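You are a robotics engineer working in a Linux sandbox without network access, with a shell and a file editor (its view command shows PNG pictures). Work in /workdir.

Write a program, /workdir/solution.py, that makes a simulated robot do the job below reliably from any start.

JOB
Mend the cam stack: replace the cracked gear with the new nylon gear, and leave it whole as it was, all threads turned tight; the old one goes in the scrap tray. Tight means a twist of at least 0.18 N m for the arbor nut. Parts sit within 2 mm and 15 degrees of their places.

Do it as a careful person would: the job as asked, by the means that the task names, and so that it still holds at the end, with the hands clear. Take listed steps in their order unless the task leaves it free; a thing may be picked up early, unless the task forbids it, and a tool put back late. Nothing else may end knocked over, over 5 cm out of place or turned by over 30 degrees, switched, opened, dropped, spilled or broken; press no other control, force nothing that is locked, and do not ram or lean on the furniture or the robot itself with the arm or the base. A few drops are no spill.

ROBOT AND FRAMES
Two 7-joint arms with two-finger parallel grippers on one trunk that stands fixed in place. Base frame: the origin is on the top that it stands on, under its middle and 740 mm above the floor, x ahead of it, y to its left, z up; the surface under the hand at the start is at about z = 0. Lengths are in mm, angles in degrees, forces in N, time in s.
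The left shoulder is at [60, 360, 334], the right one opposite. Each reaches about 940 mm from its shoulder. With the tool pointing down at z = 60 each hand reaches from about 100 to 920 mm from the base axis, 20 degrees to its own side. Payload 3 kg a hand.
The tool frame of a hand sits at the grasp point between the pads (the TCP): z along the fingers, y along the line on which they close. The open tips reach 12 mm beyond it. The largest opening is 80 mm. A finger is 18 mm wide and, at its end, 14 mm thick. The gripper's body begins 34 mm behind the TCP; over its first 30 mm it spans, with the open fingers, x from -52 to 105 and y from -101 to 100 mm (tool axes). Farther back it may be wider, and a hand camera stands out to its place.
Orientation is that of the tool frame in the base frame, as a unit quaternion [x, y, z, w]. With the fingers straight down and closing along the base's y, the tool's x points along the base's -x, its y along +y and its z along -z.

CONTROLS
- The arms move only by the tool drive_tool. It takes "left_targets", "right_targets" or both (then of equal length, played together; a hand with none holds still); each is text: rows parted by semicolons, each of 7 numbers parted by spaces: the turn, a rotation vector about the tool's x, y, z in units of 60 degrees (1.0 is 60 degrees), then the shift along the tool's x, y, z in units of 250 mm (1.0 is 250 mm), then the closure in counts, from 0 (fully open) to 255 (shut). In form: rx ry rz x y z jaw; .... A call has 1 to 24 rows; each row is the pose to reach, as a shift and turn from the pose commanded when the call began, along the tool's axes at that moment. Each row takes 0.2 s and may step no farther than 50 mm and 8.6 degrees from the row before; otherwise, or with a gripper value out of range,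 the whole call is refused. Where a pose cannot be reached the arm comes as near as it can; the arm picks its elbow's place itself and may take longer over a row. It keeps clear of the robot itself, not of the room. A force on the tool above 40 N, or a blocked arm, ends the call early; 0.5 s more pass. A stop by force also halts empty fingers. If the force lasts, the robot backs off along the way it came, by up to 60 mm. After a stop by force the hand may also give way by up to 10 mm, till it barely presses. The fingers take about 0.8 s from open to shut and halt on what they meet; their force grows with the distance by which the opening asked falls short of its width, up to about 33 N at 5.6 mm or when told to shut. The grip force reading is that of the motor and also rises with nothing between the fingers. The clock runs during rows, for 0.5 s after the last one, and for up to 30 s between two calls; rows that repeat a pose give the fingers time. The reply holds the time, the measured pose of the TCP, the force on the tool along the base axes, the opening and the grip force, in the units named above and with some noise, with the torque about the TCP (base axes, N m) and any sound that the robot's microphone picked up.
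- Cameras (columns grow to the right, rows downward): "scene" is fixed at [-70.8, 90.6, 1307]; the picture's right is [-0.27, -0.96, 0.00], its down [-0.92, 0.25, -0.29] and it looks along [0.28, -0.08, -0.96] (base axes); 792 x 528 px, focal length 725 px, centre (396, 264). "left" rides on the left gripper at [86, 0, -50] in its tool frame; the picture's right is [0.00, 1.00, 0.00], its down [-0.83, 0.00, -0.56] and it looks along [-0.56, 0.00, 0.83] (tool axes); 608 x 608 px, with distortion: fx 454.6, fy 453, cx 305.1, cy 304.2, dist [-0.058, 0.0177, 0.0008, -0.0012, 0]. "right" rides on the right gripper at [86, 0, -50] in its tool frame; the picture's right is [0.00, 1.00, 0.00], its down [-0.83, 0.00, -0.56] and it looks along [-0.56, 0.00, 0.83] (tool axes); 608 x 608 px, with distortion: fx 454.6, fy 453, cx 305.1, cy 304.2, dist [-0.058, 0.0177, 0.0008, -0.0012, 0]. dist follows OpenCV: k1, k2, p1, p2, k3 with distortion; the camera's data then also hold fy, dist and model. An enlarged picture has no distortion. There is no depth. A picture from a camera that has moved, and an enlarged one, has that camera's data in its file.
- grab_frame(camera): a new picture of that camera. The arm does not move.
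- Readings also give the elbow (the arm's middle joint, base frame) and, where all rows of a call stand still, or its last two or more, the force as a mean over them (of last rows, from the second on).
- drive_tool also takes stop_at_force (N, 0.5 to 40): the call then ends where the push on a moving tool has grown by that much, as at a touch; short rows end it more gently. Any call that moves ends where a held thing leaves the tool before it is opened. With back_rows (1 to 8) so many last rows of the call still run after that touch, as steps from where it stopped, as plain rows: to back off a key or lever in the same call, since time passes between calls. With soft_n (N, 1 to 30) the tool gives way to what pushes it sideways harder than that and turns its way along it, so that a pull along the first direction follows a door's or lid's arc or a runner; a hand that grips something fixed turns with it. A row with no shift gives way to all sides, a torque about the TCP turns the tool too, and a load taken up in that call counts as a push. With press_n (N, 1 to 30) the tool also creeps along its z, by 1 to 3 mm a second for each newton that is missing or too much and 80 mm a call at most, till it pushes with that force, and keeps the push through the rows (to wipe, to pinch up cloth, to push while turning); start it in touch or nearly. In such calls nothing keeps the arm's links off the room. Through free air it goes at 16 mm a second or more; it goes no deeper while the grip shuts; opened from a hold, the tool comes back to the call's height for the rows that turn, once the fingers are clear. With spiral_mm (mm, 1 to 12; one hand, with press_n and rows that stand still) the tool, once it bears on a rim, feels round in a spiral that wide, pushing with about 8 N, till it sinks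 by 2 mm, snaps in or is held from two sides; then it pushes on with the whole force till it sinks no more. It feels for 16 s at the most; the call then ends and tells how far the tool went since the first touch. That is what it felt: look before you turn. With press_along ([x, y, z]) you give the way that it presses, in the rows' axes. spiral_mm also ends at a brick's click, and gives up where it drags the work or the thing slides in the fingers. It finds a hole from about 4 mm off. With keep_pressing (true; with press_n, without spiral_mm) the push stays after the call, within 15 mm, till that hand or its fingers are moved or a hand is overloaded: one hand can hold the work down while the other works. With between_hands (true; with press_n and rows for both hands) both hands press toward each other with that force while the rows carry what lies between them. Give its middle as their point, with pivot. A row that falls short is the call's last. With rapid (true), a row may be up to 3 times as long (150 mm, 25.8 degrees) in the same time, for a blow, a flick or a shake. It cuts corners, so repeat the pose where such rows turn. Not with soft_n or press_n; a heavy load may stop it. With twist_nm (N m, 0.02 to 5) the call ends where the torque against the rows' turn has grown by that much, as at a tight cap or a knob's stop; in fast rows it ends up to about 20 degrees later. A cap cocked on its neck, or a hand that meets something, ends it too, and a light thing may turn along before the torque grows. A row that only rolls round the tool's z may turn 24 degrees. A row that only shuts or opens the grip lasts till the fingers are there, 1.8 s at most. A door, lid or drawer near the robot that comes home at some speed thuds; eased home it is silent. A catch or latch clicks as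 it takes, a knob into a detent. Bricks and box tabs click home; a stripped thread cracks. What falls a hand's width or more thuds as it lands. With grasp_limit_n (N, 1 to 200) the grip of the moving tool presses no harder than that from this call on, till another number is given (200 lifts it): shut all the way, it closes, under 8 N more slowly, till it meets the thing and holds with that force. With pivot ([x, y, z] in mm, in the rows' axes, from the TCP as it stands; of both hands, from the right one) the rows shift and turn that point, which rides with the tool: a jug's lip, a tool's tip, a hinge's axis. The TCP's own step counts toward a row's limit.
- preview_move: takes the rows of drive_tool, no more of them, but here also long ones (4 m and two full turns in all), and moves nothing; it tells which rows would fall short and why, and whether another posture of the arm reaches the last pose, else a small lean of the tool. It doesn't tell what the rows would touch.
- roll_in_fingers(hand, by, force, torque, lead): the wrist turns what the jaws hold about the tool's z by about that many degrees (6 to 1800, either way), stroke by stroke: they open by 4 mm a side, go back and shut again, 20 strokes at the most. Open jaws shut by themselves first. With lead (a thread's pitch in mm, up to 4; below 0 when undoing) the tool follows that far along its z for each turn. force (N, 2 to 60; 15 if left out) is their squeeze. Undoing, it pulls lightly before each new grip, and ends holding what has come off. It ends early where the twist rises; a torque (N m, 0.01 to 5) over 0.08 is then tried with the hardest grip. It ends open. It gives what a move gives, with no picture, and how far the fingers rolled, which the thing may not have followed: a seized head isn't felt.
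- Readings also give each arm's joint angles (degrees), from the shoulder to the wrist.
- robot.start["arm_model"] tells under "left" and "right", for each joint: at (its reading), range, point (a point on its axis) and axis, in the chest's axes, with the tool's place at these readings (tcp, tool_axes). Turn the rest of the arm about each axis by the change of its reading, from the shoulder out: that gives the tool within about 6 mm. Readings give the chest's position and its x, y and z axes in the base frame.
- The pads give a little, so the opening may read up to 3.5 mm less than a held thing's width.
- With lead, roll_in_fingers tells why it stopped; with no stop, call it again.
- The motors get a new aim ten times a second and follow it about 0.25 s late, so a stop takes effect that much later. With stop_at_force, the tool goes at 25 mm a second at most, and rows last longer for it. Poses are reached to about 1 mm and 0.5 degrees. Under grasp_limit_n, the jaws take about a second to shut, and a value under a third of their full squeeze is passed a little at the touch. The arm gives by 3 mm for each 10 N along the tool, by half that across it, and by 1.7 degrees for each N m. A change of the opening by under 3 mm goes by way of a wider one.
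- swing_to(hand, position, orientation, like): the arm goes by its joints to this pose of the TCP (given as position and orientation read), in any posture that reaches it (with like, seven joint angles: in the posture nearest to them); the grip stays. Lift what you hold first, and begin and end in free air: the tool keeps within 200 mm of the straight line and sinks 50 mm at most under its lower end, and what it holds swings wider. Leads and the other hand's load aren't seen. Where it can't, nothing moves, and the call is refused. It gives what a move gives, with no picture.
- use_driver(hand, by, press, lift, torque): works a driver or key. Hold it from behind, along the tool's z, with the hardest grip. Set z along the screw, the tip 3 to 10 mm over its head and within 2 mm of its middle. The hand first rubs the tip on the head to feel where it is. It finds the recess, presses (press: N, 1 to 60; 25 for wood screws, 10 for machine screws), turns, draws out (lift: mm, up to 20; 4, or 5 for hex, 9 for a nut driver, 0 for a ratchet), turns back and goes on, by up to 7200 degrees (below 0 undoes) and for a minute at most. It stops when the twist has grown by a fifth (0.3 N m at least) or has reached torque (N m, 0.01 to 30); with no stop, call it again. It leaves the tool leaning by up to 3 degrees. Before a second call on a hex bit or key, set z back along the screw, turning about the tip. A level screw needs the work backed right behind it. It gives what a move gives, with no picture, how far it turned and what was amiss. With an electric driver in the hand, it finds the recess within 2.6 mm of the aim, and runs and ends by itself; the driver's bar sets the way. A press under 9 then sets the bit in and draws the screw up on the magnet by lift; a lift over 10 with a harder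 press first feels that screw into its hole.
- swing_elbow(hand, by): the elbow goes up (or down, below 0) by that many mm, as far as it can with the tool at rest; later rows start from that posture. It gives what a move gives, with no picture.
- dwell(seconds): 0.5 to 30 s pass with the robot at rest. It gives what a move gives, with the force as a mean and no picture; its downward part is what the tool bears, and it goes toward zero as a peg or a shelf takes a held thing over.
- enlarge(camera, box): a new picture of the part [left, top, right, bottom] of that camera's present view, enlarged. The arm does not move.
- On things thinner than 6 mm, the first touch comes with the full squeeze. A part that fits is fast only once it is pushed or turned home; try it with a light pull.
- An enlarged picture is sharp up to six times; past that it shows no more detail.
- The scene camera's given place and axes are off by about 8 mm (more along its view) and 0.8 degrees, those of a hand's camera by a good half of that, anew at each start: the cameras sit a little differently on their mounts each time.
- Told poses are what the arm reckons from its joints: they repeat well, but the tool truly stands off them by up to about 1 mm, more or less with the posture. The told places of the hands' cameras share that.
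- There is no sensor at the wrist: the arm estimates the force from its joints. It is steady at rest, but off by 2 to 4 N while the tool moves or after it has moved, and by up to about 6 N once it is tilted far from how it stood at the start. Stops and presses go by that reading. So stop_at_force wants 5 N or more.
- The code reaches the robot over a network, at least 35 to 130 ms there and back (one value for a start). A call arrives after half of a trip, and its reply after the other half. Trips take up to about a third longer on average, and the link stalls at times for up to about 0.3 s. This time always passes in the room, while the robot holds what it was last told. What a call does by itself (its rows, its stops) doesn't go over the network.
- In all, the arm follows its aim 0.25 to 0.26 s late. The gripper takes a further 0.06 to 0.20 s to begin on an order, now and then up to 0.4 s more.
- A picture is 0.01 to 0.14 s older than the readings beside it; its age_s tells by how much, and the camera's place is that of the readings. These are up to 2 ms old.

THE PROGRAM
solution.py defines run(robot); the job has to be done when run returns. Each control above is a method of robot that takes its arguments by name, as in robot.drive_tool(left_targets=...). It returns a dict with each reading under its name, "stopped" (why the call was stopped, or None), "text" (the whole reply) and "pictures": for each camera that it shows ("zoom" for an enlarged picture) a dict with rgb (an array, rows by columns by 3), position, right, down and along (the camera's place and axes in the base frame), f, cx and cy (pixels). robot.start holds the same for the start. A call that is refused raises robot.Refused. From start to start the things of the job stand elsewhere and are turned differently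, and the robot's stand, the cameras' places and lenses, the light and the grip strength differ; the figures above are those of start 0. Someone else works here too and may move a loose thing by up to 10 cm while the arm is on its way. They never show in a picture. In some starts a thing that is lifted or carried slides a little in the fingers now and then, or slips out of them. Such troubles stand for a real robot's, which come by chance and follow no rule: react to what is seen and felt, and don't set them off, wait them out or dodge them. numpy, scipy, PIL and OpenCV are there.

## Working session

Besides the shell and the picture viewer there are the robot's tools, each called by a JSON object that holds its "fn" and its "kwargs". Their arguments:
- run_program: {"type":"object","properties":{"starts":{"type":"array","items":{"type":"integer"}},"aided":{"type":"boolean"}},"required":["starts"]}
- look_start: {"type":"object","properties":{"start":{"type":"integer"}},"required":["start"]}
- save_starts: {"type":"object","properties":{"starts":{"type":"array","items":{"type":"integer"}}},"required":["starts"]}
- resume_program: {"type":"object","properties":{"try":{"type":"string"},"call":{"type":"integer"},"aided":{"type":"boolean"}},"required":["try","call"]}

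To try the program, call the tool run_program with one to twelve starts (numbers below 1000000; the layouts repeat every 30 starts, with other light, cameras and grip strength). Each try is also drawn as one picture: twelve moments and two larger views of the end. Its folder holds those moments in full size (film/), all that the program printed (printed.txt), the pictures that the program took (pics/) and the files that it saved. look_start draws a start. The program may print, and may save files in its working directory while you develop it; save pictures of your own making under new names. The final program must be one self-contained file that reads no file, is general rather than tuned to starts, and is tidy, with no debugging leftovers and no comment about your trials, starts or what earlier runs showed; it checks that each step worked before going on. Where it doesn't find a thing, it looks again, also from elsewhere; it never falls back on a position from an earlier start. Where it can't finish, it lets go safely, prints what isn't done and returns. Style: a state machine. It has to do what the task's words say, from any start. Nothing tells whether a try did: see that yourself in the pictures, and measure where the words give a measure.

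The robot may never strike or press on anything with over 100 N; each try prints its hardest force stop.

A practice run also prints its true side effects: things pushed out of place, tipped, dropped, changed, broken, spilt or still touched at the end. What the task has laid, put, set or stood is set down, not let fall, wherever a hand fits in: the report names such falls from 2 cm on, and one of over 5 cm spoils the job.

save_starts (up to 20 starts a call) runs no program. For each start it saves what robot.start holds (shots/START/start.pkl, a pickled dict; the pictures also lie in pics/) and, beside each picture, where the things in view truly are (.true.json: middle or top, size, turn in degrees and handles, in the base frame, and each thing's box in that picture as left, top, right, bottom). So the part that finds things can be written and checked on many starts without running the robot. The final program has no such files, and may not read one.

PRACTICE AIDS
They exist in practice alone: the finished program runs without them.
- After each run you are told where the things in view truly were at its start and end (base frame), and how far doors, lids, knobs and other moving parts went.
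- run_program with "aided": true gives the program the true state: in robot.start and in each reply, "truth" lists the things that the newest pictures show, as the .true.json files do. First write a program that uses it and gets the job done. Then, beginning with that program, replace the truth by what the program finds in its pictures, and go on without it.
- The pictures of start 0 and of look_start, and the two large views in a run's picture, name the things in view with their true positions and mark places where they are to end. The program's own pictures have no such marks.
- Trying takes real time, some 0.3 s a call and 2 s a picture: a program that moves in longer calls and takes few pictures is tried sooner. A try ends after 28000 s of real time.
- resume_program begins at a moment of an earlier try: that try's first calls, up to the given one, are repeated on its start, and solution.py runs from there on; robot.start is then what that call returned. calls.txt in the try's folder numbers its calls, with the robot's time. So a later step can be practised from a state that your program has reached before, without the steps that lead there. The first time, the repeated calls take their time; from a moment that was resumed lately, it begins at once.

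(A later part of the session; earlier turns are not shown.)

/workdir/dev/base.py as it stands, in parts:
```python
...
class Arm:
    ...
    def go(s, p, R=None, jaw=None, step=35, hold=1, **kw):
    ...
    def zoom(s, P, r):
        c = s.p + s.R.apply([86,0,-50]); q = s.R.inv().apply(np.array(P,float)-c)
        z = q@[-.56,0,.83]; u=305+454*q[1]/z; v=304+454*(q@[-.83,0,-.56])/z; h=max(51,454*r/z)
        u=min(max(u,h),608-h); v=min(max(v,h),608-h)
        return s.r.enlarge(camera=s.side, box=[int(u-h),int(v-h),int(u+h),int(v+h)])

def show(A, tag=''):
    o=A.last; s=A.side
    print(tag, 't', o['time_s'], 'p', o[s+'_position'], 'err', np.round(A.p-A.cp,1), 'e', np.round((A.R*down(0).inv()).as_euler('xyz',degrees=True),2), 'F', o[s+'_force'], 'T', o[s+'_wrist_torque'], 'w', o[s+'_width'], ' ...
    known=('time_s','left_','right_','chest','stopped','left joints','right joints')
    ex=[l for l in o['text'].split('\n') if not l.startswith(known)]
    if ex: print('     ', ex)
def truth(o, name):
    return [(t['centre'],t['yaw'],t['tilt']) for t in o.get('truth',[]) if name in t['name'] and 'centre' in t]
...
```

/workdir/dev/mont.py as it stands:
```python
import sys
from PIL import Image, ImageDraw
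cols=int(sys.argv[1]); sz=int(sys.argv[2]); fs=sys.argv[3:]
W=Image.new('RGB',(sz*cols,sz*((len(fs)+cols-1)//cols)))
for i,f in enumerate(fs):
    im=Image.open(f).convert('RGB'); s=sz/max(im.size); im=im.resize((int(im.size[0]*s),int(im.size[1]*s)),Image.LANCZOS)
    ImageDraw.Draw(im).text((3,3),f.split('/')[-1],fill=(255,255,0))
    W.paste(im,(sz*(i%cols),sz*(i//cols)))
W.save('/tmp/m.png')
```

View /workdir/runs/006_start0/film.png

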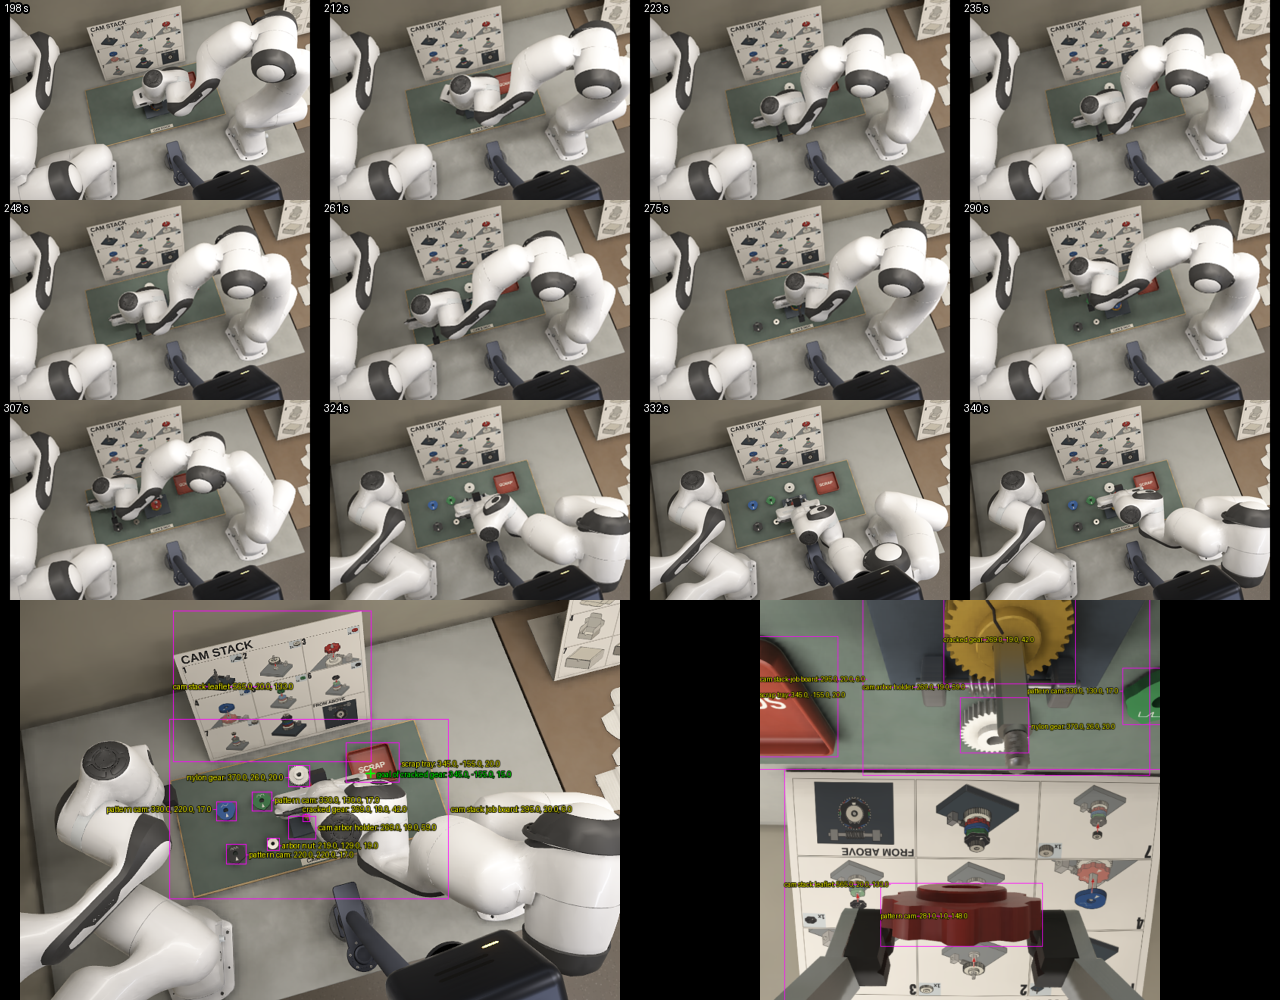

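```bash
cd /workdir; python3 - <<'EOF'
from PIL import Image
a=Image.open('shots/6/pics/000_scene.png').crop((320,0,680,200)).resize((1080,600),Image.LANCZOS)
b=Image.open('runs/006_start0/pics/118_left.png')
W=Image.new('RGB',(1690,608)); W.paste(a,(0,0)); W.paste(b,(1082,0)); W.save('/tmp/m.png')
EOF
cat > dev/kin.py <<'EOF'
import numpy as np, pickle
from scipy.spatial.transform import Rotation as Rot
from scipy.optimize import least_squares
def att(h,t): return Rot.from_euler('ZYX',[h,-t,180],degrees=True)
class Kin:
    def __init__(s,start,side):
        m=start['arm_model'][side]; c=np.array(start['chest position'])
        s.at=np.array(m['at']); s.rng=np.array(m['range']); s.pt=np.array(m['point'])+c; s.ax=np.array(m['axis']); s.tcp=np.array(m['tcp'])+c; s.T=np.array(m['tool_axes']).T
    def fk(s,q):
        Rs=Rot.from_rotvec(s.ax*np.radians(q-s.at)[:,None]).as_matrix()
        R=np.eye(3); t=np.zeros(3); P=[];Ax=[]
        for i in range(7):
            P.append(R@s.pt[i]+t); Ax.append(R@s.ax[i])
            t=t+R@(s.pt[i]-Rs[i]@s.pt[i]); R=R@Rs[i]
        return R@s.tcp+t,R@s.T,np.array(P),np.array(Ax)
    def ik(s,p,R,q3=0,q0=None):
        def f(x):
            q=np.insert(x,2,q3); a,b,_,_=s.fk(q)
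            return np.r_[a-p,200*Rot.from_matrix(b@R.as_matrix().T).as_rotvec()]
        q0=np.array([60,10,0,130,0,40,-45.]) if q0 is None else q0
        r=least_squares(f,np.delete(q0,2)); q=np.insert(r.x,2,q3)
        return q,np.linalg.norm(r.fun)
if __name__=='__main__':
    np.set_printoptions(precision=0,suppress=True,linewidth=200)
    K=Kin(pickle.load(open('shots/0/start.pkl','rb')),'right')
    print(K.fk(np.array([-31.1, -51.1, 115.4, 155.0, -5.7, 1.4, 99.7]))[::2])
    for p in ([270,-30,42],[270,120,42],[320,70,42],[270,-30,150]):
        for h,t in ((0,30),(0,45),(15,35)):
            for q3 in (0,30,-30):
                q,e=K.ik(np.array(p),att(h,t),q3); P=K.fk(q)[2]
                print(p,h,t,q,round(e,1),'elbow',P[3],'wrist',P[5],P[6])
EOF
python3 dev/kin.py
```

```text
(array([269.,  19.,  72.]), array([[  60., -360.,  334.],
       [  60., -360.,  334.],
       [-151., -233.,  532.],
       [-131., -157.,  505.],
       [ 133.,  -67.,  229.],
       [ 133.,  -67.,  229.],
       [ 198.,   19.,  142.]]))
[270, -30, 42] 0 30 [ 59.  16.   0. 150. -96.  26. -28.] 0.0 elbow [ 146. -216.  614.] wrist [234. -71. 260.] [220. -30. 129.]
[270, -30, 42] 0 30 [ 28.  19.  30. 151. -99.  34. -29.] 0.0 elbow [ 189. -244.  611.] wrist [233. -73. 260.] [220. -30. 129.]
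[270, -30, 42] 0 30 [ 90.  19. -30. 150. -94.  17. -26.] 0.0 elbow [ 102. -190.  610.] wrist [235. -69. 261.] [220. -30. 129.]
[270, -30, 42] 0 45 [  68.   18.    0.  151. -101.   42.  -15.] 0.0 elbow [ 126. -197.  609.] wrist [184. -54. 248.] [199. -30. 113.]
[270, -30, 42] 0 45 [  37.   21.   30.  152. -104.   51.  -18.] 0.0 elbow [ 178. -220.  605.] wrist [183. -57. 248.] [199. -30. 113.]
[270, -30, 42] 0 45 [ 99.  21. -30. 151. -98.  32. -14.] 0.0 elbow [  72. -176.  604.] wrist [184. -51. 249.] [199. -30. 113.]
[270, -30, 42] 15 35 [  60.   16.    0.  151. -118.   27.  -20.] 0.0 elbow [ 144. -216.  615.] wrist [229. -72. 259.] [215. -45. 124.]
[270, -30, 42] 15 35 [  28.   18.   30.  152. -118.   35.  -26.] 0.0 elbow [ 188. -245.  612.] wrist [228. -81. 257.] [215. -45. 124.]
[270, -30, 42] 15 35 [  91.   19.  -30.  149. -120.   19.  -12.] 0.0 elbow [  97. -187.  609.] wrist [228. -61. 261.] [215. -45. 124.]
[270, 120, 42] 0 30 [ 69.  28.   0. 129. -70.  30. -46.] 0.0 elbow [ 139. -153.  574.] wrist [219.  56. 252.] [220. 120. 129.]
[270, 120, 42] 0 30 [ 40.  32.  30. 128. -82.  43. -42.] 0.0 elbow [ 209. -181.  563.] wrist [223.  61. 254.] [220. 120. 129.]
[270, 120, 42] 0 30 [ 99.  32. -30. 132. -50.  18. -58.] 0.0 elbow [  64. -130.  566.] wrist [207.  46. 245.] [220. 120. 129.]
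[270, 120, 42] 0 45 [ 75.  30.   0. 128. -82.  44. -32.] 0.0 elbow [ 119. -139.  567.] wrist [177.  74. 241.] [199. 120. 113.]
[270, 120, 42] 0 45 [ 46.  34.  30. 128. -92.  57. -31.] 0.0 elbow [ 195. -161.  555.] wrist [177.  75. 242.] [199. 120. 113.]
[270, 120, 42] 0 45 [104.  34. -30. 129. -69.  30. -36.] 0.0 elbow [  42. -121.  556.] wrist [174.  68. 239.] [199. 120. 113.]
[270, 120, 42] 15 35 [ 68.  28.   0. 130. -92.  27. -40.] 0.0 elbow [ 142. -156.  576.] wrist [223.  48. 250.] [215. 105. 124.]
[270, 120, 42] 15 35 [ 39.  32.  30. 131. -99.  40. -42.] 0.0 elbow [ 210. -185.  566.] wrist [222.  46. 249.] [215. 105. 124.]
[270, 120, 42] 15 35 [ 97.  32. -30. 131. -82.  14. -42.] 0.0 elbow [  72. -130.  566.] wrist [222.  47. 249.] [215. 105. 124.]
[320, 70, 42] 0 30 [ 60.  26.   0. 134. -80.  26. -44.] 0.0 elbow [ 165. -176.  583.] wrist [271.   9. 253.] [270.  70. 129.]
[320, 70, 42] 0 30 [ 31.  30.  30. 133. -89.  38. -43.] 0.0 elbow [ 226. -213.  574.] wrist [272.  10. 254.] [270.  70. 129.]
[320, 70, 42] 0 30 [ 90.  29. -30. 135. -66.  14. -51.] 0.0 elbow [ 101. -143.  575.] wrist [265.   2. 249.] [270.  70. 129.]
[320, 70, 42] 0 45 [ 67.  27.   0. 133. -93.  40. -28.] 0.0 elbow [ 147. -160.  578.] wrist [228.  28. 243.] [249.  70. 113.]
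[320, 70, 42] 0 45 [  37.   31.   30.  134. -100.   53.  -30.] 0.0 elbow [ 214. -192.  568.] wrist [228.  26. 243.] [249.  70. 113.]
[320, 70, 42] 0 45 [ 96.  31. -30. 134. -84.  27. -29.] 0.0 elbow [  77. -133.  568.] wrist [228.  28. 243.] [249.  70. 113.]
[320, 70, 42] 15 35 [  59.   26.    0.  134. -104.   24.  -36.] 0.0 elbow [ 167. -178.  583.] wrist [275.   4. 252.] [265.  55. 124.]
[320, 70, 42] 15 35 [  30.   29.   30.  135. -107.   36.  -41.] 0.0 elbow [ 228. -217.  575.] wrist [273.  -2. 250.] [265.  55. 124.]
[320, 70, 42] 15 35 [  89.   30.  -30.  133. -101.   12.  -31.] 0.0 elbow [ 105. -142.  573.] wrist [277.  11. 255.] [265.  55. 124.]
[270, -30, 150] 0 30 [ 60.  -6.   0. 159. -68.  28. -58.] 0.0 elbow [  83. -319.  657.] wrist [ 207. -104.  353.] [220. -30. 237.]
[270, -30, 150] 0 30 [ 30.  -8.  30. 160. -65.  25. -60.] 0.0 elbow [  64. -309.  657.] wrist [ 205. -106.  351.] [220. -30. 237.]
[270, -30, 150] 0 30 [ 90.  -7. -30. 159. -72.  31. -56.] 0.0 elbow [ 101. -329.  657.] wrist [ 209. -103.  354.] [220. -30. 237.]
[270, -30, 150] 0 45 [ 68.  -5.   0. 159. -84.  41. -38.] 0.0 elbow [  82. -307.  656.] wrist [173. -84. 346.] [199. -30. 221.]
[270, -30, 150] 0 45 [ 38.  -5.  30. 159. -83.  39. -38.] 0.0 elbow [  68. -302.  655.] wrist [173. -84. 345.] [199. -30. 221.]
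[270, -30, 150] 0 45 [ 98.  -5. -30. 159. -85.  44. -37.] 0.0 elbow [  95. -312.  655.] wrist [173. -84. 346.] [199. -30. 221.]
[270, -30, 150] 15 35 [ 57.  -7.   0. 160. -92.  23. -51.] 0.0 elbow [  84. -322.  658.] wrist [ 217. -115.  351.] [215. -45. 232.]
[270, -30, 150] 15 35 [ 27.  -8.  30. 160. -90.  19. -51.] 0.0 elbow [  66. -310.  657.] wrist [ 217. -115.  351.] [215. -45. 232.]
[270, -30, 150] 15 35 [ 87.  -8. -30. 160. -93.  26. -52.] 0.0 elbow [ 103. -334.  657.] wrist [ 216. -116.  351.] [215. -45. 232.]
```

View /tmp/m.png

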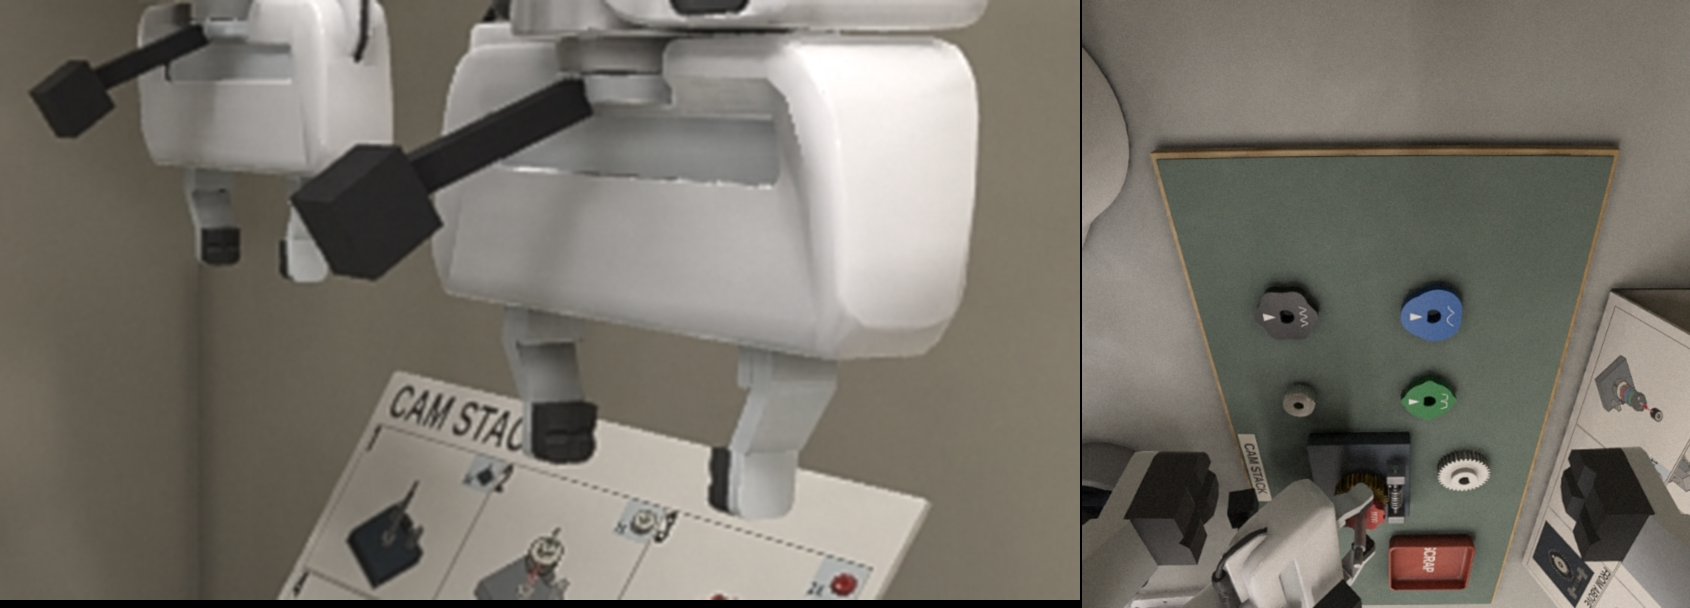

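```bash
cd /workdir; sed -n '/^from scipy.optimize/,/^if __name__/p' dev/kin.py | head -n -1 >> dev/base.py
cat dev/base.py > solution.py; cat >> solution.py <<'EOF'
def run(robot):
    print(robot.start.keys())
    A = Arm(robot,'right',40); L=Arm(robot,'left')
    J=lambda A: print(A.last[A.side+'_joint angles'],A.last[A.side+'_elbow'])
    R=att(0,40)
    A.last=robot.swing_to(hand='right',position=[269,19,170],orientation=list(R.as_quat()),like=[50,5,15,150,-85,40,-35]); A.cp=np.array([269.,19,170]);A.cR=R; show(A); J(A)
    robot.grab_frame(camera='right')
    A.go([269,19,120]); show(A); J(A); A.zoom([269,19,95],20)
    for z,spot in ((62,[330,-100]),(44,[345,-155])):
        A.go([269-3,19,z+30],jaw=50); show(A); J(A)
        A.go([269-3,19,z],step=3,stop_at_force=8); show(A); J(A)
        robot.grab_frame(camera='right');robot.grab_frame(camera='scene')
        A.go(None,jaw=255,hold=3); show(A,'grip')
        A.go([269-3,19,135],step=5,stop_at_force=15); show(A,'lift')
        o=robot.grab_frame(camera='right'); print(truth(o,'pattern'),truth(o,'cracked'),truth(o,'holder'))
        A.zoom([269,19,135],30)
        if z==62: spot=[230,-130]
        A.go([*spot,135]); show(A);J(A); A.go([*spot,45]); show(A); J(A)
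        A.go([*spot,18], step=1.5, stop_at_force=6); show(A,'set')
        o=robot.grab_frame(camera='right'); print(truth(o,'pattern'),truth(o,'cracked'))
        A.go(None,jaw=50,hold=3)
        A.go([*spot,60]); A.zoom([*spot,20],32)
        A.go([*spot,135]); A.go([269,19,135]);A.zoom([269,19,60],70)
    A.go([269,19,160],att(0,0)); robot.grab_frame(camera='right'); A.zoom([269,19,80],40)
    A.go([269,19,160],att(-90,0)); robot.grab_frame(camera='right'); A.zoom([269,19,80],40)
    A.go([269,19,110],att(-90,0)); robot.grab_frame(camera='right'); A.zoom([269,19,95],20)
EOF
```

```text
(no output)
```

{"fn": "resume_program", "kwargs": {"try": "005_start0", "call": 92, "aided": true}}

```text
start 0: the program ran to its end; ended at 370 s after 49 calls; force stops 1, the hardest at 40 N; side effects: none; picture: runs/007_start0/film.png
truly, at the start (base frame, mm): nylon gear middle [370.0, 26.0, 20.0], turned 106.0 degrees; pattern cam middle [270.0, 20.0, 56.0], turned -90.0 degrees; pattern cam middle [270.0, 20.0, 67.0], turned -90.0 degrees; pattern cam middle [270.0, 20.0, 78.0], turned -90.0 degrees; pattern cam middle [270.0, 20.0, 89.0], turned -90.0 degrees; arbor nut middle [270.0, 20.0, 102.0], turned -90.0 degrees; cracked gear middle [270.0, 20.0, 42.0], turned -90.0 degrees; cams scrap top [345.0, -155.0, 15.0], turned -90.0 degrees; cam stack leaflet middle [565.0, 20.0, 133.0], turned -90.0 degrees; cam stack job board middle [295.0, 20.0, 6.0], turned -90.0 degrees; scrap tray middle [345.0, -155.0, 20.0], turned -90.0 degrees; cam arbor holder middle [270.0, 20.0, 59.0], turned -90.0 degrees
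truly, at the end (base frame, mm): nylon gear middle [370.0, 26.0, 20.0], turned 106.0 degrees; pattern cam middle [330.0, 220.0, 17.0], turned -89.0 degrees; pattern cam middle [330.0, 130.0, 17.0], turned -89.0 degrees; pattern cam middle [220.0, 220.0, 17.0], turned -89.0 degrees; arbor nut middle [219.0, 129.0, 19.0], turned 85.0 degrees; cam arbor holder middle [269.0, 19.0, 59.0], turned -89.0 degrees; cam stack job board middle [295.0, 20.0, 6.0], turned -90.0 degrees; scrap tray middle [345.0, -155.0, 20.0], turned -90.0 degrees; cam stack leaflet middle [565.0, 20.0, 133.0], turned -90.0 degrees
N (the readings are from after the stop); the commanded pose is now the measured one
      ['stops so far: 1, the hardest at 40 N']
[([232.0, -131.0, 21.0], -89.0, 0), ([330.0, 220.0, 17.0], -89.0, 0), ([330.0, 130.0, 17.0], -89.0, 0), ([220.0, 220.0, 17.0], -89.0, 0)] [([269.0, 19.0, 42.0], -89.0, 0)]
 t 341.7 p [266.7, 19.2, 74.8] err [0.7 0.2 0.8] e [-5.0000e-02  4.0130e+01  1.7986e+02] F [1.2, -0.7, 2.2] T [-0.09, 0.26, 0.06] w 63.8 g 0.1 stop None
      ['stops so far: 1, the hardest at 40 N']
[42.3, 16.1, 26.2, 146.8, -91.0, 43.2, -29.8] [153.0, -226.0, 617.1]
 t 344.5 p [266.8, 19.5, 44.8] err [0.8 0.5 0.8] e [-5.0000e-02  4.0130e+01  1.7986e+02] F [-0.5, -2.2, 0.8] T [0.16, -0.04, 0.2] w 63.8 g 0.1 stop None
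      ['stops so far: 1, the hardest at 40 N']
[43.2, 22.1, 25.0, 144.5, -95.8, 45.1, -25.2] [172.8, -206.0, 599.0]
grip t 346.2 p [266.8, 19.4, 44.8] err [0.8 0.4 0.8] e [-5.0000e-02  4.0130e+01  1.7986e+02] F [-0.7, -1.7, 0.6] T [0.11, -0.08, 0.19] w 51.2 g 32.7 stop None
      ['stops so far: 1, the hardest at 40 N']
lift t 350.8 p [266.1, 19.0, 135.5] err [0.1 0.  0.5] e [-5.0000e-02  3.9990e+01  1.7986e+02] F [1.3, -1.5, -0.3] T [0.01, 0.05, -0.01] w 51.2 g 33.2 stop None
      ['stops so far: 1, the hardest at 40 N']
[([232.0, -131.0, 17.0], -90.0, 0), ([330.0, 220.0, 17.0], -89.0, 0), ([330.0, 130.0, 17.0], -89.0, 0), ([220.0, 220.0, 17.0], -89.0, 0)] [([269.0, 18.0, 133.0], -89.0, 0)] [([269.0, 19.0, 59.0], -89.0, 0)]
 t 353.0 p [345.4, -154.8, 135.2] err [0.4 0.2 0.2] e [-5.0000e-02  4.0130e+01  1.7986e+02] F [0.6, 1.1, 2.1] T [-0.04, 0.23, -0.16] w 51.2 g 33.0 stop None
      ['stops so far: 1, the hardest at 40 N']
[24.9, -9.5, 12.2, 165.5, -113.5, 23.2, -33.5] [77.8, -332.9, 659.1]
 t 354.3 p [345.5, -154.5, 44.9] err [ 0.5  0.5 -0.1] e [   0.     40.13 -180.  ] F [-0.9, -0.8, 0.0] T [0.05, -0.17, -0.04] w 51.2 g 32.8 stop None
      ['stops so far: 1, the hardest at 40 N']
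[26.4, 12.4, 13.6, 159.3, -130.1, 36.0, -13.2] [183.0, -277.8, 625.0]
set t 357.2 p [345.3, -154.0, 30.6] err [0. 0. 0.] e [-5.0000e-02  3.9990e+01  1.7986e+02] F [1.8, -0.7, 2.2] T [0.09, 0.27, 0.11] w 51.2 g 32.7 stop stopped in row 11 (right hand): the force on the tool changed by as much as was asked; the commanded pose now lies on the row's line, as far along as the tool got
      ['stops so far: 1, the hardest at 40 N']
[([330.0, 220.0, 17.0], -89.0, 0), ([330.0, 130.0, 17.0], -89.0, 0), ([220.0, 220.0, 17.0], -89.0, 0)] [([347.0, -154.0, 28.0], -89.0, 0)]
```

```bash
cd /workdir/runs/007_start0; head -22 printed.txt | cut -c1-360; tail -5 calls.txt; cd pics; ls *.png; python3 /workdir/dev/mont.py 5 400 $(ls *.png | grep -v scene | tail -20)
```

```text
dict_keys(['stopped', 'text', 'time_s', 'left_position', 'left_orientation', 'left_force', 'left_wrist_torque', 'left_width', 'left_gripper_force', 'left_joint angles', 'left_elbow', 'right_position', 'right_orientation', 'right_force', 'right_wrist_torque', 'right_width', 'right_gripper_force', 'right_joint angles', 'right_elbow', "right joints allow a turn
 t 316.8 p [268.9, 19.2, 169.9] err [-0.1  0.2 -0.1] e [-9.0000e-02  3.9990e+01 -1.7991e+02] F [-0.6, -1.1, 0.7] T [0.02, 0.0, 0.04] w 67.9 g 0.0 stop None
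[41.6, -3.1, 27.3, 152.2, -71.5, 37.6, -49.5] [76.9, -295.1, 653.9]
 t 318.0 p [268.7, 19.2, 119.6] err [-0.3  0.2 -0.4] e [  -0.23   39.99 -179.96] F [1.2, -2.1, 1.8] T [0.12, 0.13, 0.15] w 67.9 g 0.1 stop None
[41.4, 7.0, 27.0, 149.6, -83.0, 40.0, -38.0] [119.0, -257.9, 639.1]
 t 319.1 p [266.2, 19.0, 91.5] err [ 0.2  0.  -0.5] e [  -0.23   40.13 -179.96] F [-0.2, -0.9, 2.6] T [-0.1, 0.09, 0.0] w 63.8 g 0.0 stop None
[42.1, 12.6, 26.5, 148.1, -88.3, 41.8, -32.5] [140.0, -238.1, 625.9]
 t 322.1 p [265.9, 18.8, 62.2] err [-0.1 -0.2  0.2] e [ -0.28  39.99 179.9 ] F [2.2, 0.8, 1.7] T [-0.02, 0.17, 0.01] w 63.8 g 0.1 stop None
[42.9, 18.5, 25.4, 146.0, -93.5, 43.8, -27.5] [161.1, -218.0, 610.0]
grip t 324.0 p [266.0, 18.8, 62.2] err [ 0.  -0.2  0.2] e [  -0.23   39.99 -179.96] F [2.4, 0.8, 2.1] T [-0.02, 0.2, 0.04] w 45.9 g 32.9 stop None
lift t 327.8 p [265.9, 18.7, 135.1] err [-0.1 -0.3  0.1] e [  -0.23   39.99 -179.96] F [1.7, -2.6, -0.6] T [0.01, 0.06, 0.03] w 45.9 g 32.9 stop None
[([269.0, 18.0, 130.0], -89.0, 0), ([330.0, 220.0, 17.0], -89.0, 0), ([330.0, 130.0, 17.0], -89.0, 0), ([220.0, 220.0, 17.0], -89.0, 0)] [([269.0, 19.0, 42.0], -89.0, 0)] [([269.0, 19.0, 59.0], -89.0, 0)]
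 t 329.5 p [234.6, -109.9, 135.1] err [0. 0. 0.] e [-5.0000e-02  4.0130e+01  1.7986e+02] F [0.5, 0.3, 2.5] T [-0.07, 0.19, -0.04] w 45.9 g 32.9 stop None
      ['right hand out of reach, approached as far as the arm can: row 5 (row 5: joint 4 at its end (1 is at the shoulder); short by 20.0 mm and 0.0 degrees)']
[42.4, -17.1, 22.6, 173.1, -82.8, 29.6, -37.9] [24.0, -350.1, 658.0]
 t 330.9 p [230.3, -130.3, 44.5] err [ 0.3 -0.3 -0.5] e [-5.0000e-02  4.0130e+01  1.7986e+02] F [0.4, -0.3, 1.9] T [0.0, 0.08, 0.08] w 45.9 g 32.9 stop None
[39.4, 9.0, 24.2, 167.2, -110.2, 41.6, -8.6] [134.1, -255.1, 634.0]
set t 334.5 p [229.1, -130.2, 26.8] err [0. 0. 0.] e [-5.0000e-02  3.9990e+01  1.7986e+02] F [0.4, -0.1, 2.2] T [-0.09, 0.1, 0.13] w 45.9 g 32.2 stop stopped in row 16 (right hand): the force on the tool passed its limit at 40 N (the readings are from after the stop); the commanded pose is now the measured one
      ['stops so far: 1, the hardest at 40 N']
[([232.0, -131.0, 21.0], -89.0, 0), ([330.0, 220.0, 17.0], -89.0, 0), ([330.0, 130.0, 17.0], -89.0, 0), ([220.0, 220.0, 17.0], -89.0, 0)] [([269.0, 19.0, 42.0], -89.0, 0)]
 t 341.7 p [266.7, 19.2, 74.8] err [0.7 0.2 0.8] e [-5.0000e-02  4.0130e+01  1.7986e+02] F [1.2, -0.7, 2.2] T [-0.09, 0.26, 0.06] w 63.8 g 0.1 stop None
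      ['stops so far: 1, the hardest at 40 N']
137 368.8 s grab_frame
138 368.8 s enlarge
139 370.0 s drive_tool
140 370.1 s grab_frame
141 370.2 s enlarge
111_right.png
113_zoom.png
116_right.png
117_scene.png
120_right.png
121_zoom.png
125_right.png
128_zoom.png
132_zoom.png
135_right.png
136_scene.png
139_right.png
140_zoom.png
144_right.png
147_zoom.png
151_zoom.png
153_right.png
154_zoom.png
156_right.png
157_zoom.png
159_right.png
160_zoom.png
```

View /tmp/m.png

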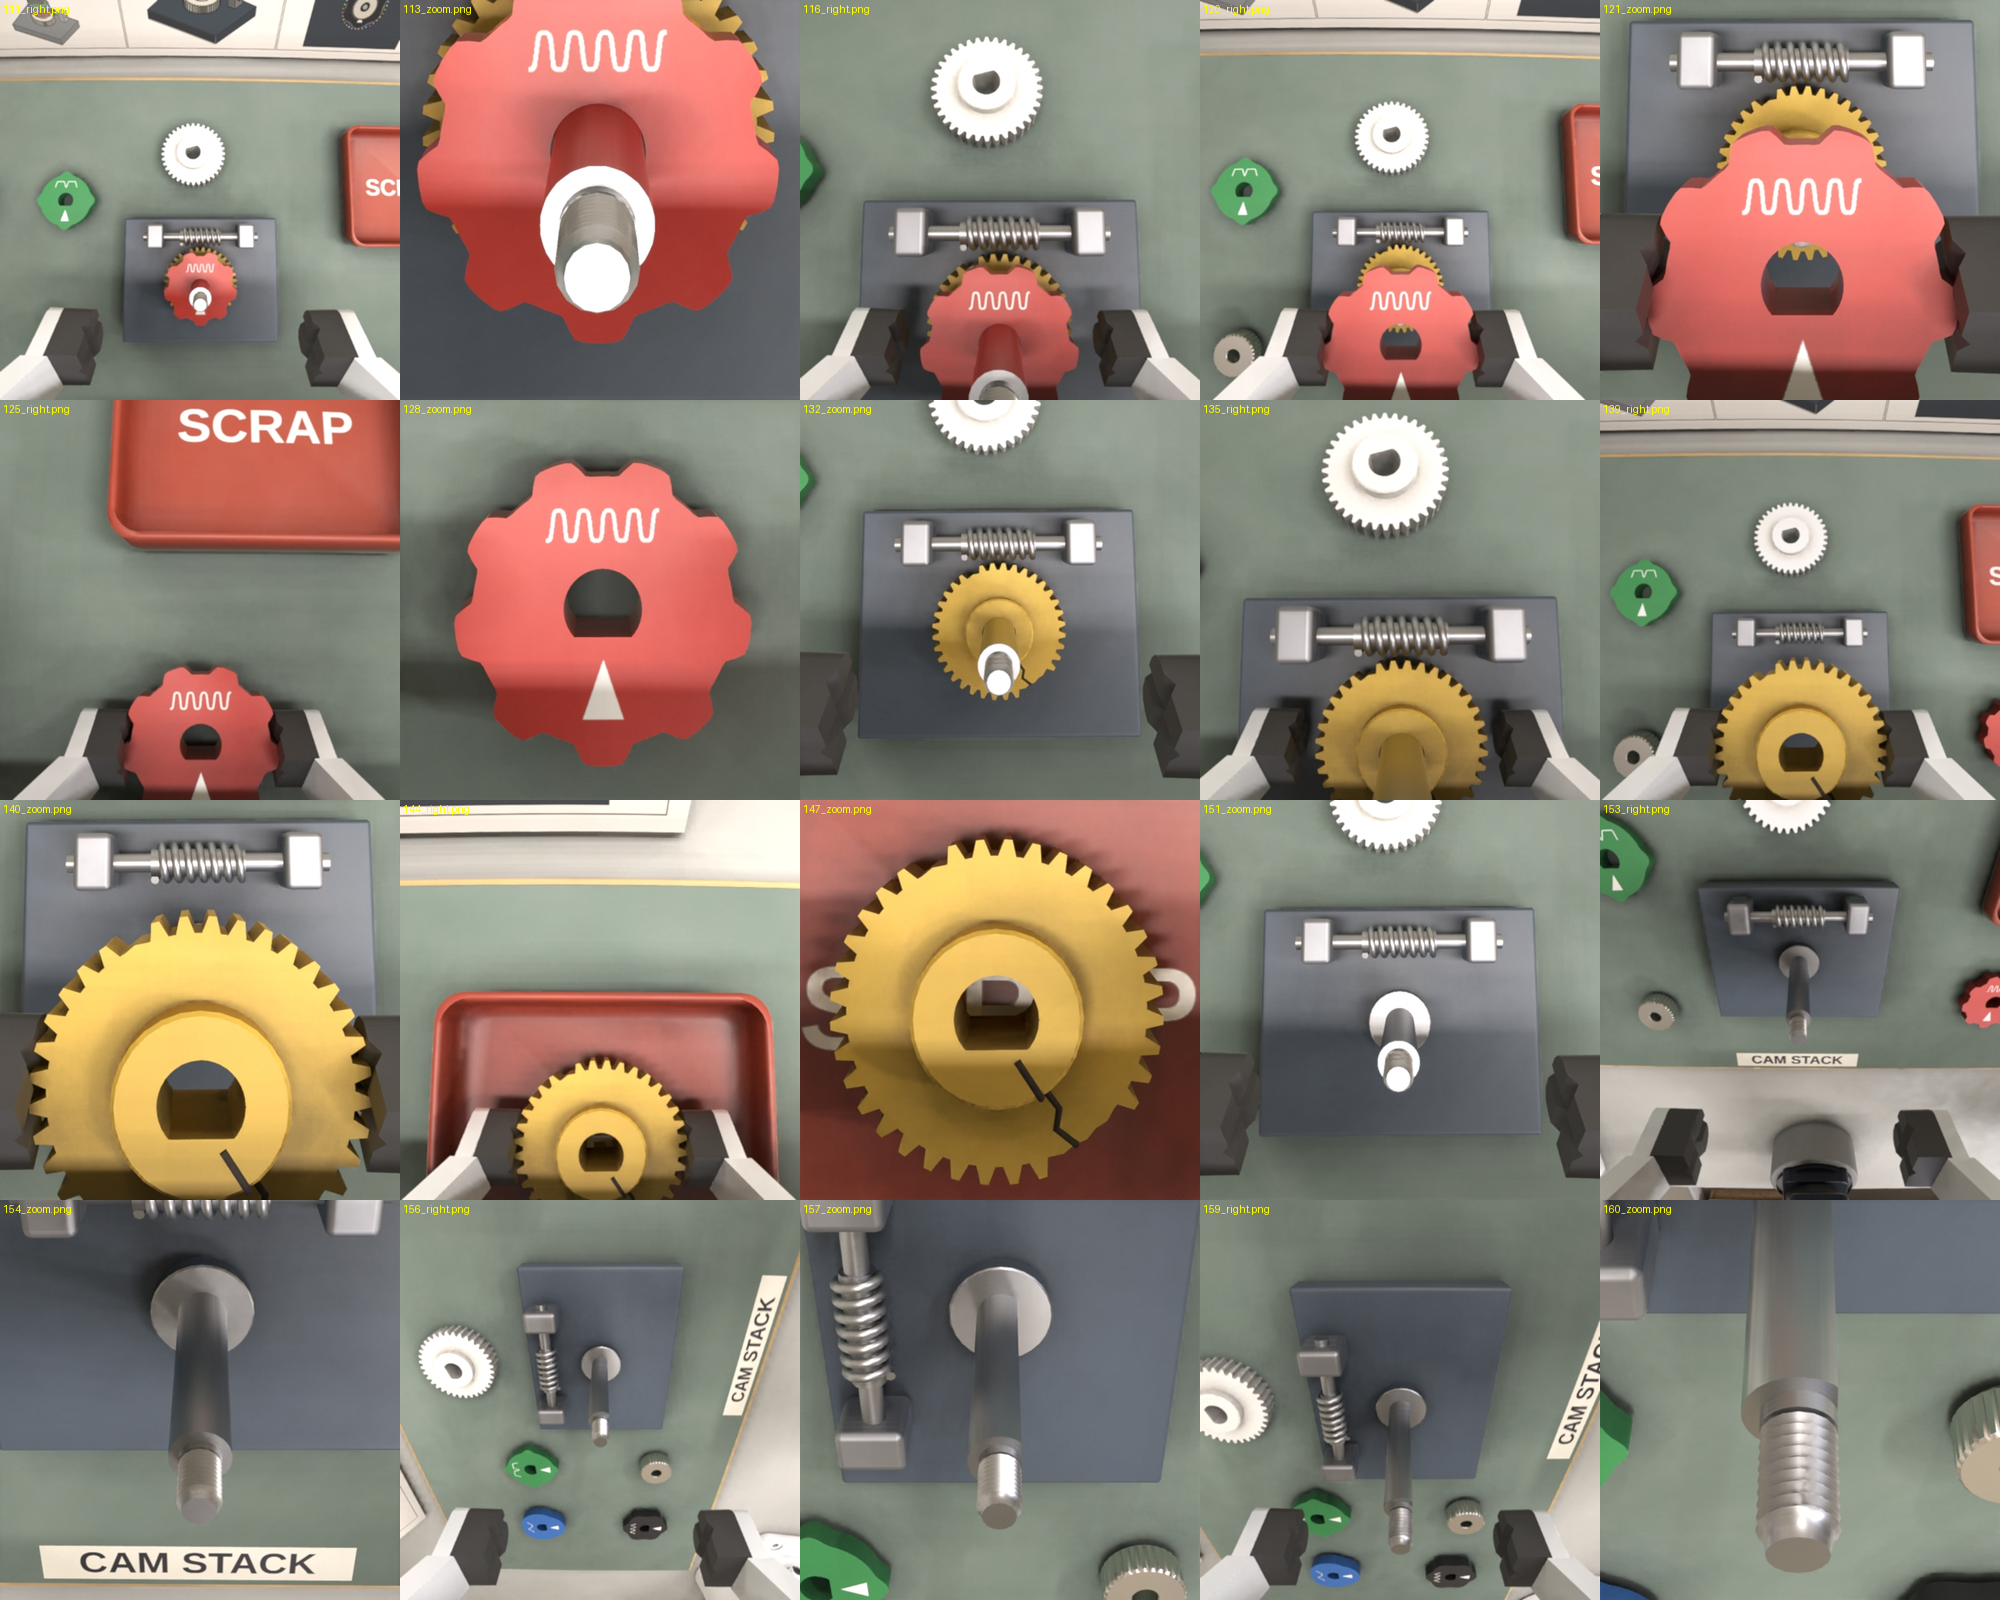

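```bash
cd /workdir; sed -n '98,104p;116,122p' runs/007_start0/calls.txt; sed -i "s/np.round((A.R\*down(0).inv()).as_euler('xyz',degrees=True),2)/np.round((A.R*att(0,0).inv()).as_euler('ZYX',degrees=True),2).tolist()/; s/'stop', o\['stopped'\])/'stop', o['stopped'] and o['stopped'][:170])/" dev/base.py
cat dev/base.py > solution.py; cat >> solution.py <<'EOF'
def run(robot):
    A = Arm(robot,'right',255)
    c=np.array([266.0,18.8,0])
    for dx,dy,dw in [(0,0,0),(0.7,0,0),(-0.7,0,0),(0,0.7,0),(0,-0.7,0),(0,0,4),(0,0,-4),(0,0,8),(0,1.5,0),(1.5,0,0),(-1.5,0,0),(0,0,0)]:
        print('---',dx,dy,dw)
        A.go(c+[dx,dy,122],att(dw,40),hold=2)
        A.go(c+[dx,dy,98],step=1.2,stop_at_force=6); show(A)
        A.go([*A.cp[:2],124],step=3)
    o=robot.grab_frame(camera='right'); print(truth(o,'pattern'),truth(o,'cracked'),truth(o,'holder'))
EOF
```

```text
98 322.1 s drive_tool
99 322.1 s grab_frame
100 322.2 s grab_frame
101 324.0 s drive_tool
102 327.8 s drive_tool
103 327.8 s grab_frame
104 327.9 s enlarge
116 344.5 s drive_tool
117 344.6 s grab_frame
118 344.6 s grab_frame
119 346.2 s drive_tool
120 350.8 s drive_tool
121 350.9 s grab_frame
122 351.0 s enlarge
```

{"fn": "resume_program", "kwargs": {"try": "007_start0", "call": 102, "aided": true}}

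```text
start 0: the program ran to its end; ended at 421 s after 37 calls; force stops 0; side effects: cams red is still touched; picture: runs/008_start0/film.png
truly, at the start (base frame, mm): nylon gear middle [370.0, 26.0, 20.0], turned 106.0 degrees; pattern cam middle [270.0, 20.0, 56.0], turned -90.0 degrees; pattern cam middle [270.0, 20.0, 67.0], turned -90.0 degrees; pattern cam middle [270.0, 20.0, 78.0], turned -90.0 degrees; pattern cam middle [270.0, 20.0, 89.0], turned -90.0 degrees; arbor nut middle [270.0, 20.0, 102.0], turned -90.0 degrees; cracked gear middle [270.0, 20.0, 42.0], turned -90.0 degrees; cams scrap top [345.0, -155.0, 15.0], turned -90.0 degrees; cam stack leaflet middle [565.0, 20.0, 133.0], turned -90.0 degrees; cam stack job board middle [295.0, 20.0, 6.0], turned -90.0 degrees; scrap tray middle [345.0, -155.0, 20.0], turned -90.0 degrees; cam arbor holder middle [270.0, 20.0, 59.0], turned -90.0 degrees
truly, at the end (base frame, mm): nylon gear middle [370.0, 26.0, 20.0], turned 106.0 degrees; pattern cam middle [269.0, 18.0, 118.0], turned -89.0 degrees; pattern cam middle [330.0, 219.0, 17.0], turned -89.0 degrees; pattern cam middle [330.0, 130.0, 17.0], turned -89.0 degrees; pattern cam middle [220.0, 220.0, 17.0], turned -89.0 degrees; arbor nut middle [219.0, 129.0, 19.0], turned 85.0 degrees; cracked gear middle [269.0, 19.0, 42.0], turned -89.0 degrees; cams scrap top [345.0, -155.0, 15.0], turned -90.0 degrees; cam arbor holder middle [269.0, 19.0, 59.0], turned -89.0 degrees; cam stack job board middle [295.0, 20.0, 6.0], turned -90.0 degrees; scrap tray middle [345.0, -155.0, 20.0], turned -90.0 degrees; cam stack leaflet middle [565.0, 20.0, 133.0], turned -90.0 degrees
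--- 0 0 0
 t 333.9 p [266.0, 19.2, 98.6] err [0.  0.4 0.6] e [-0.18, -39.99, -0.18] F [1.5, -1.6, 1.8] T [0.17, 0.13, 0.23] w 45.9 g 33.2 stop None
--- 0.7 0 0
 t 339.5 p [267.1, 18.8, 116.7] err [0. 0. 0.] e [-0.18, -39.99, -0.18] F [0.4, -2.0, 2.5] T [0.13, 0.11, 0.25] w 45.9 g 32.9 stop stopped in row 6 (right hand): the force on the tool changed by as much as was asked; the commanded pose now lies on the row's line, as far along as the tool got
--- -0.7 0 0
 t 347.0 p [265.5, 19.0, 98.6] err [0.2 0.2 0.6] e [0.33, -39.99, -0.24] F [-0.5, -1.2, 1.3] T [0.12, -0.07, 0.24] w 45.9 g 32.9 stop None
--- 0 0.7 0
 t 355.9 p [266.4, 19.7, 98.2] err [0.4 0.2 0.2] e [0.33, -39.99, -0.24] F [0.3, -0.5, 0.5] T [0.05, -0.1, 0.11] w 45.9 g 32.8 stop None
--- 0 -0.7 0
 t 364.6 p [265.9, 18.9, 98.8] err [-0.1  0.8  0.8] e [0.28, -39.99, -0.1] F [2.5, 1.8, 0.9] T [0.23, -0.04, 0.02] w 45.9 g 33.1 stop None
--- 0 0 4
 t 373.3 p [266.1, 18.6, 98.2] err [ 0.1 -0.2  0.2] e [4.27, -39.91, -0.33] F [-1.0, -1.4, 1.6] T [0.03, -0.02, 0.24] w 45.9 g 33.0 stop None
--- 0 0 -4
 t 382.2 p [266.0, 19.3, 98.6] err [0.  0.5 0.6] e [-3.65, -39.92, -0.01] F [-0.2, -0.8, 2.9] T [0.11, 0.14, 0.17] w 45.9 g 32.7 stop None
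--- 0 0 8
 t 391.1 p [265.6, 19.0, 98.3] err [-0.4  0.2  0.3] e [8.16, -39.98, -0.28] F [0.7, 0.1, 1.0] T [-0.01, 0.09, 0.15] w 45.9 g 32.5 stop None
--- 0 1.5 0
 t 400.1 p [266.5, 19.6, 98.3] err [ 0.5 -0.7  0.3] e [0.24, -39.99, -0.33] F [-0.4, -4.7, 2.7] T [-0.09, 0.19, 0.11] w 45.9 g 32.8 stop None
--- 1.5 0 0
 t 405.7 p [267.3, 19.4, 116.7] err [0. 0. 0.] e [0.19, -39.99, -0.19] F [1.0, -1.6, 1.9] T [-0.03, 0.3, 0.21] w 45.9 g 32.7 stop stopped in row 7 (right hand): the force on the tool changed by as much as was asked; the commanded pose now lies on the row's line, as far along as the tool got
--- -1.5 0 0
 t 413.3 p [265.7, 18.9, 98.9] err [1.2 0.1 0.9] e [0.14, -39.99, -0.05] F [2.1, 1.6, 0.3] T [-0.02, -0.05, 0.23] w 45.9 g 32.4 stop None
--- 0 0 0
 t 419.1 p [266.8, 18.8, 116.3] err [0. 0. 0.] e [0.19, -39.99, -0.19] F [-0.7, -1.2, 2.1] T [-0.02, 0.12, 0.03] w 45.9 g 32.7 stop stopped in row 7 (right hand): the force on the tool changed by as much as was asked; the commanded pose now lies on the row's line, as far along as the tool got
[([269.0, 18.0, 118.0], -89.0, 1), ([330.0, 130.0, 17.0], -89.0, 0), ([220.0, 220.0, 17.0], -89.0, 0)] [([269.0, 19.0, 42.0], -89.0, 0)] [([269.0, 19.0, 59.0], -89.0, 0)]
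```

```bash
cd /workdir; python3 - <<'EOF'
import pickle,numpy as np
np.set_printoptions(precision=4,suppress=True,linewidth=200)
for i in range(6):
    d=pickle.load(open(f'shots/{i}/start.pkl','rb'))
    for s in ('left','right'):
        m=d['arm_model'][s]; T=np.array(m['tool_axes']); c=d['pictures'][s]
        print(i,s,T@(c['position']-d[s+'_position']),T@c['right'],T@c['along'],c['f'],c['fy'],c['cx'],c['cy'],c['dist'])
EOF
cat dev/base.py > solution.py; cat >> solution.py <<'EOF'
def run(robot):
    A = Arm(robot,'right',0)
    def look(P,h,t,d,r):
        R=att(h,t); p=np.array(P)-R.apply(np.array([86,0,-50])+d*np.array([-.562,0,.827]))
        A.go(p,R,hold=2); show(A); A.zoom(P,r)
    A.go([269,19,170])
    for P,r in (([330,220,22],30),([330,130,22],30),([220,220,22],30),([219,129,26],24),([370,26,26],33),([232,-131,22],30)):
        look(P,0,34,240,r); look(P,0,0,230,r)
    for h,t in ((0,34),(0,0),(60,0),(120,0),(180,0),(90,20)):
        look([269,19,40],h,t,220,90); A.zoom([269,19,100],15); robot.enlarge(camera='right',box=[0,0,608,608])
    A.go([330,19,300],att(0,34)); o=robot.enlarge(camera='right',box=[0,0,608,608]); print(o['text'])
    o=robot.enlarge(camera='right',box=[0,420,608,608]); print(o['text'],o['pictures']['zoom']['rgb'].shape)
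    for j in (0,128,230):
        A.go(None,jaw=j,hold=3); show(A)
        w=A.last['right_width']
        for sg in (-1,1): A.zoom(A.p+A.R.apply([3,sg*(w/2+6),2]),16)
    A.go([200,0,250],att(150,0),jaw=0); A.go([200,0,250],att(90,0)); robot.grab_frame(camera='right')
    A.go([200,0,250],att(0,0)); robot.grab_frame(camera='right');A.go([200,100,250],att(30,0)); robot.grab_frame(camera='right')
    A.go([200,0,250],att(0,0))
    for d in ([-200,0,0],[-100,0,200],[-60,0,200]):
        print(robot.preview_move(right_targets='; '.join('0 0 0 %f %f %f 0'%tuple(np.array(d)*k/10/250) for k in range(1,11))))
EOF
```

```text
0 left [ 86.3473  -0.3687 -50.0145] [-0.001   1.     -0.0012] [-0.5622  0.0004  0.827 ] 454.6 453.0 305.1 304.2 [-0.058   0.0177  0.0008 -0.0012  0.    ]
0 right [ 86.7043   0.8046 -50.3654] [-0.0009  1.     -0.0011] [-0.5625  0.0004  0.8269] 454.6 453.0 305.1 304.2 [-0.058   0.0177  0.0008 -0.0012  0.    ]
1 left [ 85.8849  -0.0094 -50.3258] [-0.0006  1.      0.0002] [-0.5633 -0.0005  0.8263] 454.6 453.0 305.1 304.2 [-0.058   0.0177  0.0008 -0.0012  0.    ]
1 right [ 86.8651  -0.3442 -50.2608] [-0.0006  1.      0.0005] [-0.5632 -0.0007  0.8264] 454.6 453.0 305.1 304.2 [-0.058   0.0177  0.0008 -0.0012  0.    ]
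2 left [ 85.9951  -0.0534 -49.8086] [0.0005 1.     0.0003] [-0.5616  0.0001  0.8275] 454.6 453.0 305.1 304.2 [-0.058   0.0177  0.0008 -0.0012  0.    ]
2 right [ 87.1303   0.4202 -50.4476] [0.0007 1.     0.0006] [-0.5618 -0.0001  0.8273] 454.6 453.0 305.1 304.2 [-0.058   0.0177  0.0008 -0.0012  0.    ]
3 left [ 86.09    -0.2387 -50.1171] [-0.0012  1.      0.0002] [-0.5619 -0.0008  0.8271] 454.6 453.0 305.1 304.2 [-0.058   0.0177  0.0008 -0.0012  0.    ]
3 right [ 86.504    0.8927 -50.4933] [-0.0015  1.      0.0001] [-0.5618 -0.0009  0.8273] 454.6 453.0 305.1 304.2 [-0.058   0.0177  0.0008 -0.0012  0.    ]
4 left [ 86.36    -0.1131 -50.1693] [-0.0002  1.     -0.0009] [-0.5621  0.0007  0.8272] 454.6 453.0 305.1 304.2 [-0.058   0.0177  0.0008 -0.0012  0.    ]
4 right [ 85.2898   0.3477 -50.217 ] [-0.0004  1.     -0.0008] [-0.5622  0.0004  0.827 ] 454.6 453.0 305.1 304.2 [-0.058   0.0177  0.0008 -0.0012  0.    ]
5 left [ 86.1      0.1978 -50.1999] [0.0009 1.     0.0003] [-0.5618  0.0003  0.8272] 454.6 453.0 305.1 304.2 [-0.058   0.0177  0.0008 -0.0012  0.    ]
5 right [ 85.8151  -0.2272 -50.2742] [ 0.001   1.     -0.0001] [-0.562   0.0006  0.8271] 454.6 453.0 305.1 304.2 [-0.058   0.0177  0.0008 -0.0012  0.    ]
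```

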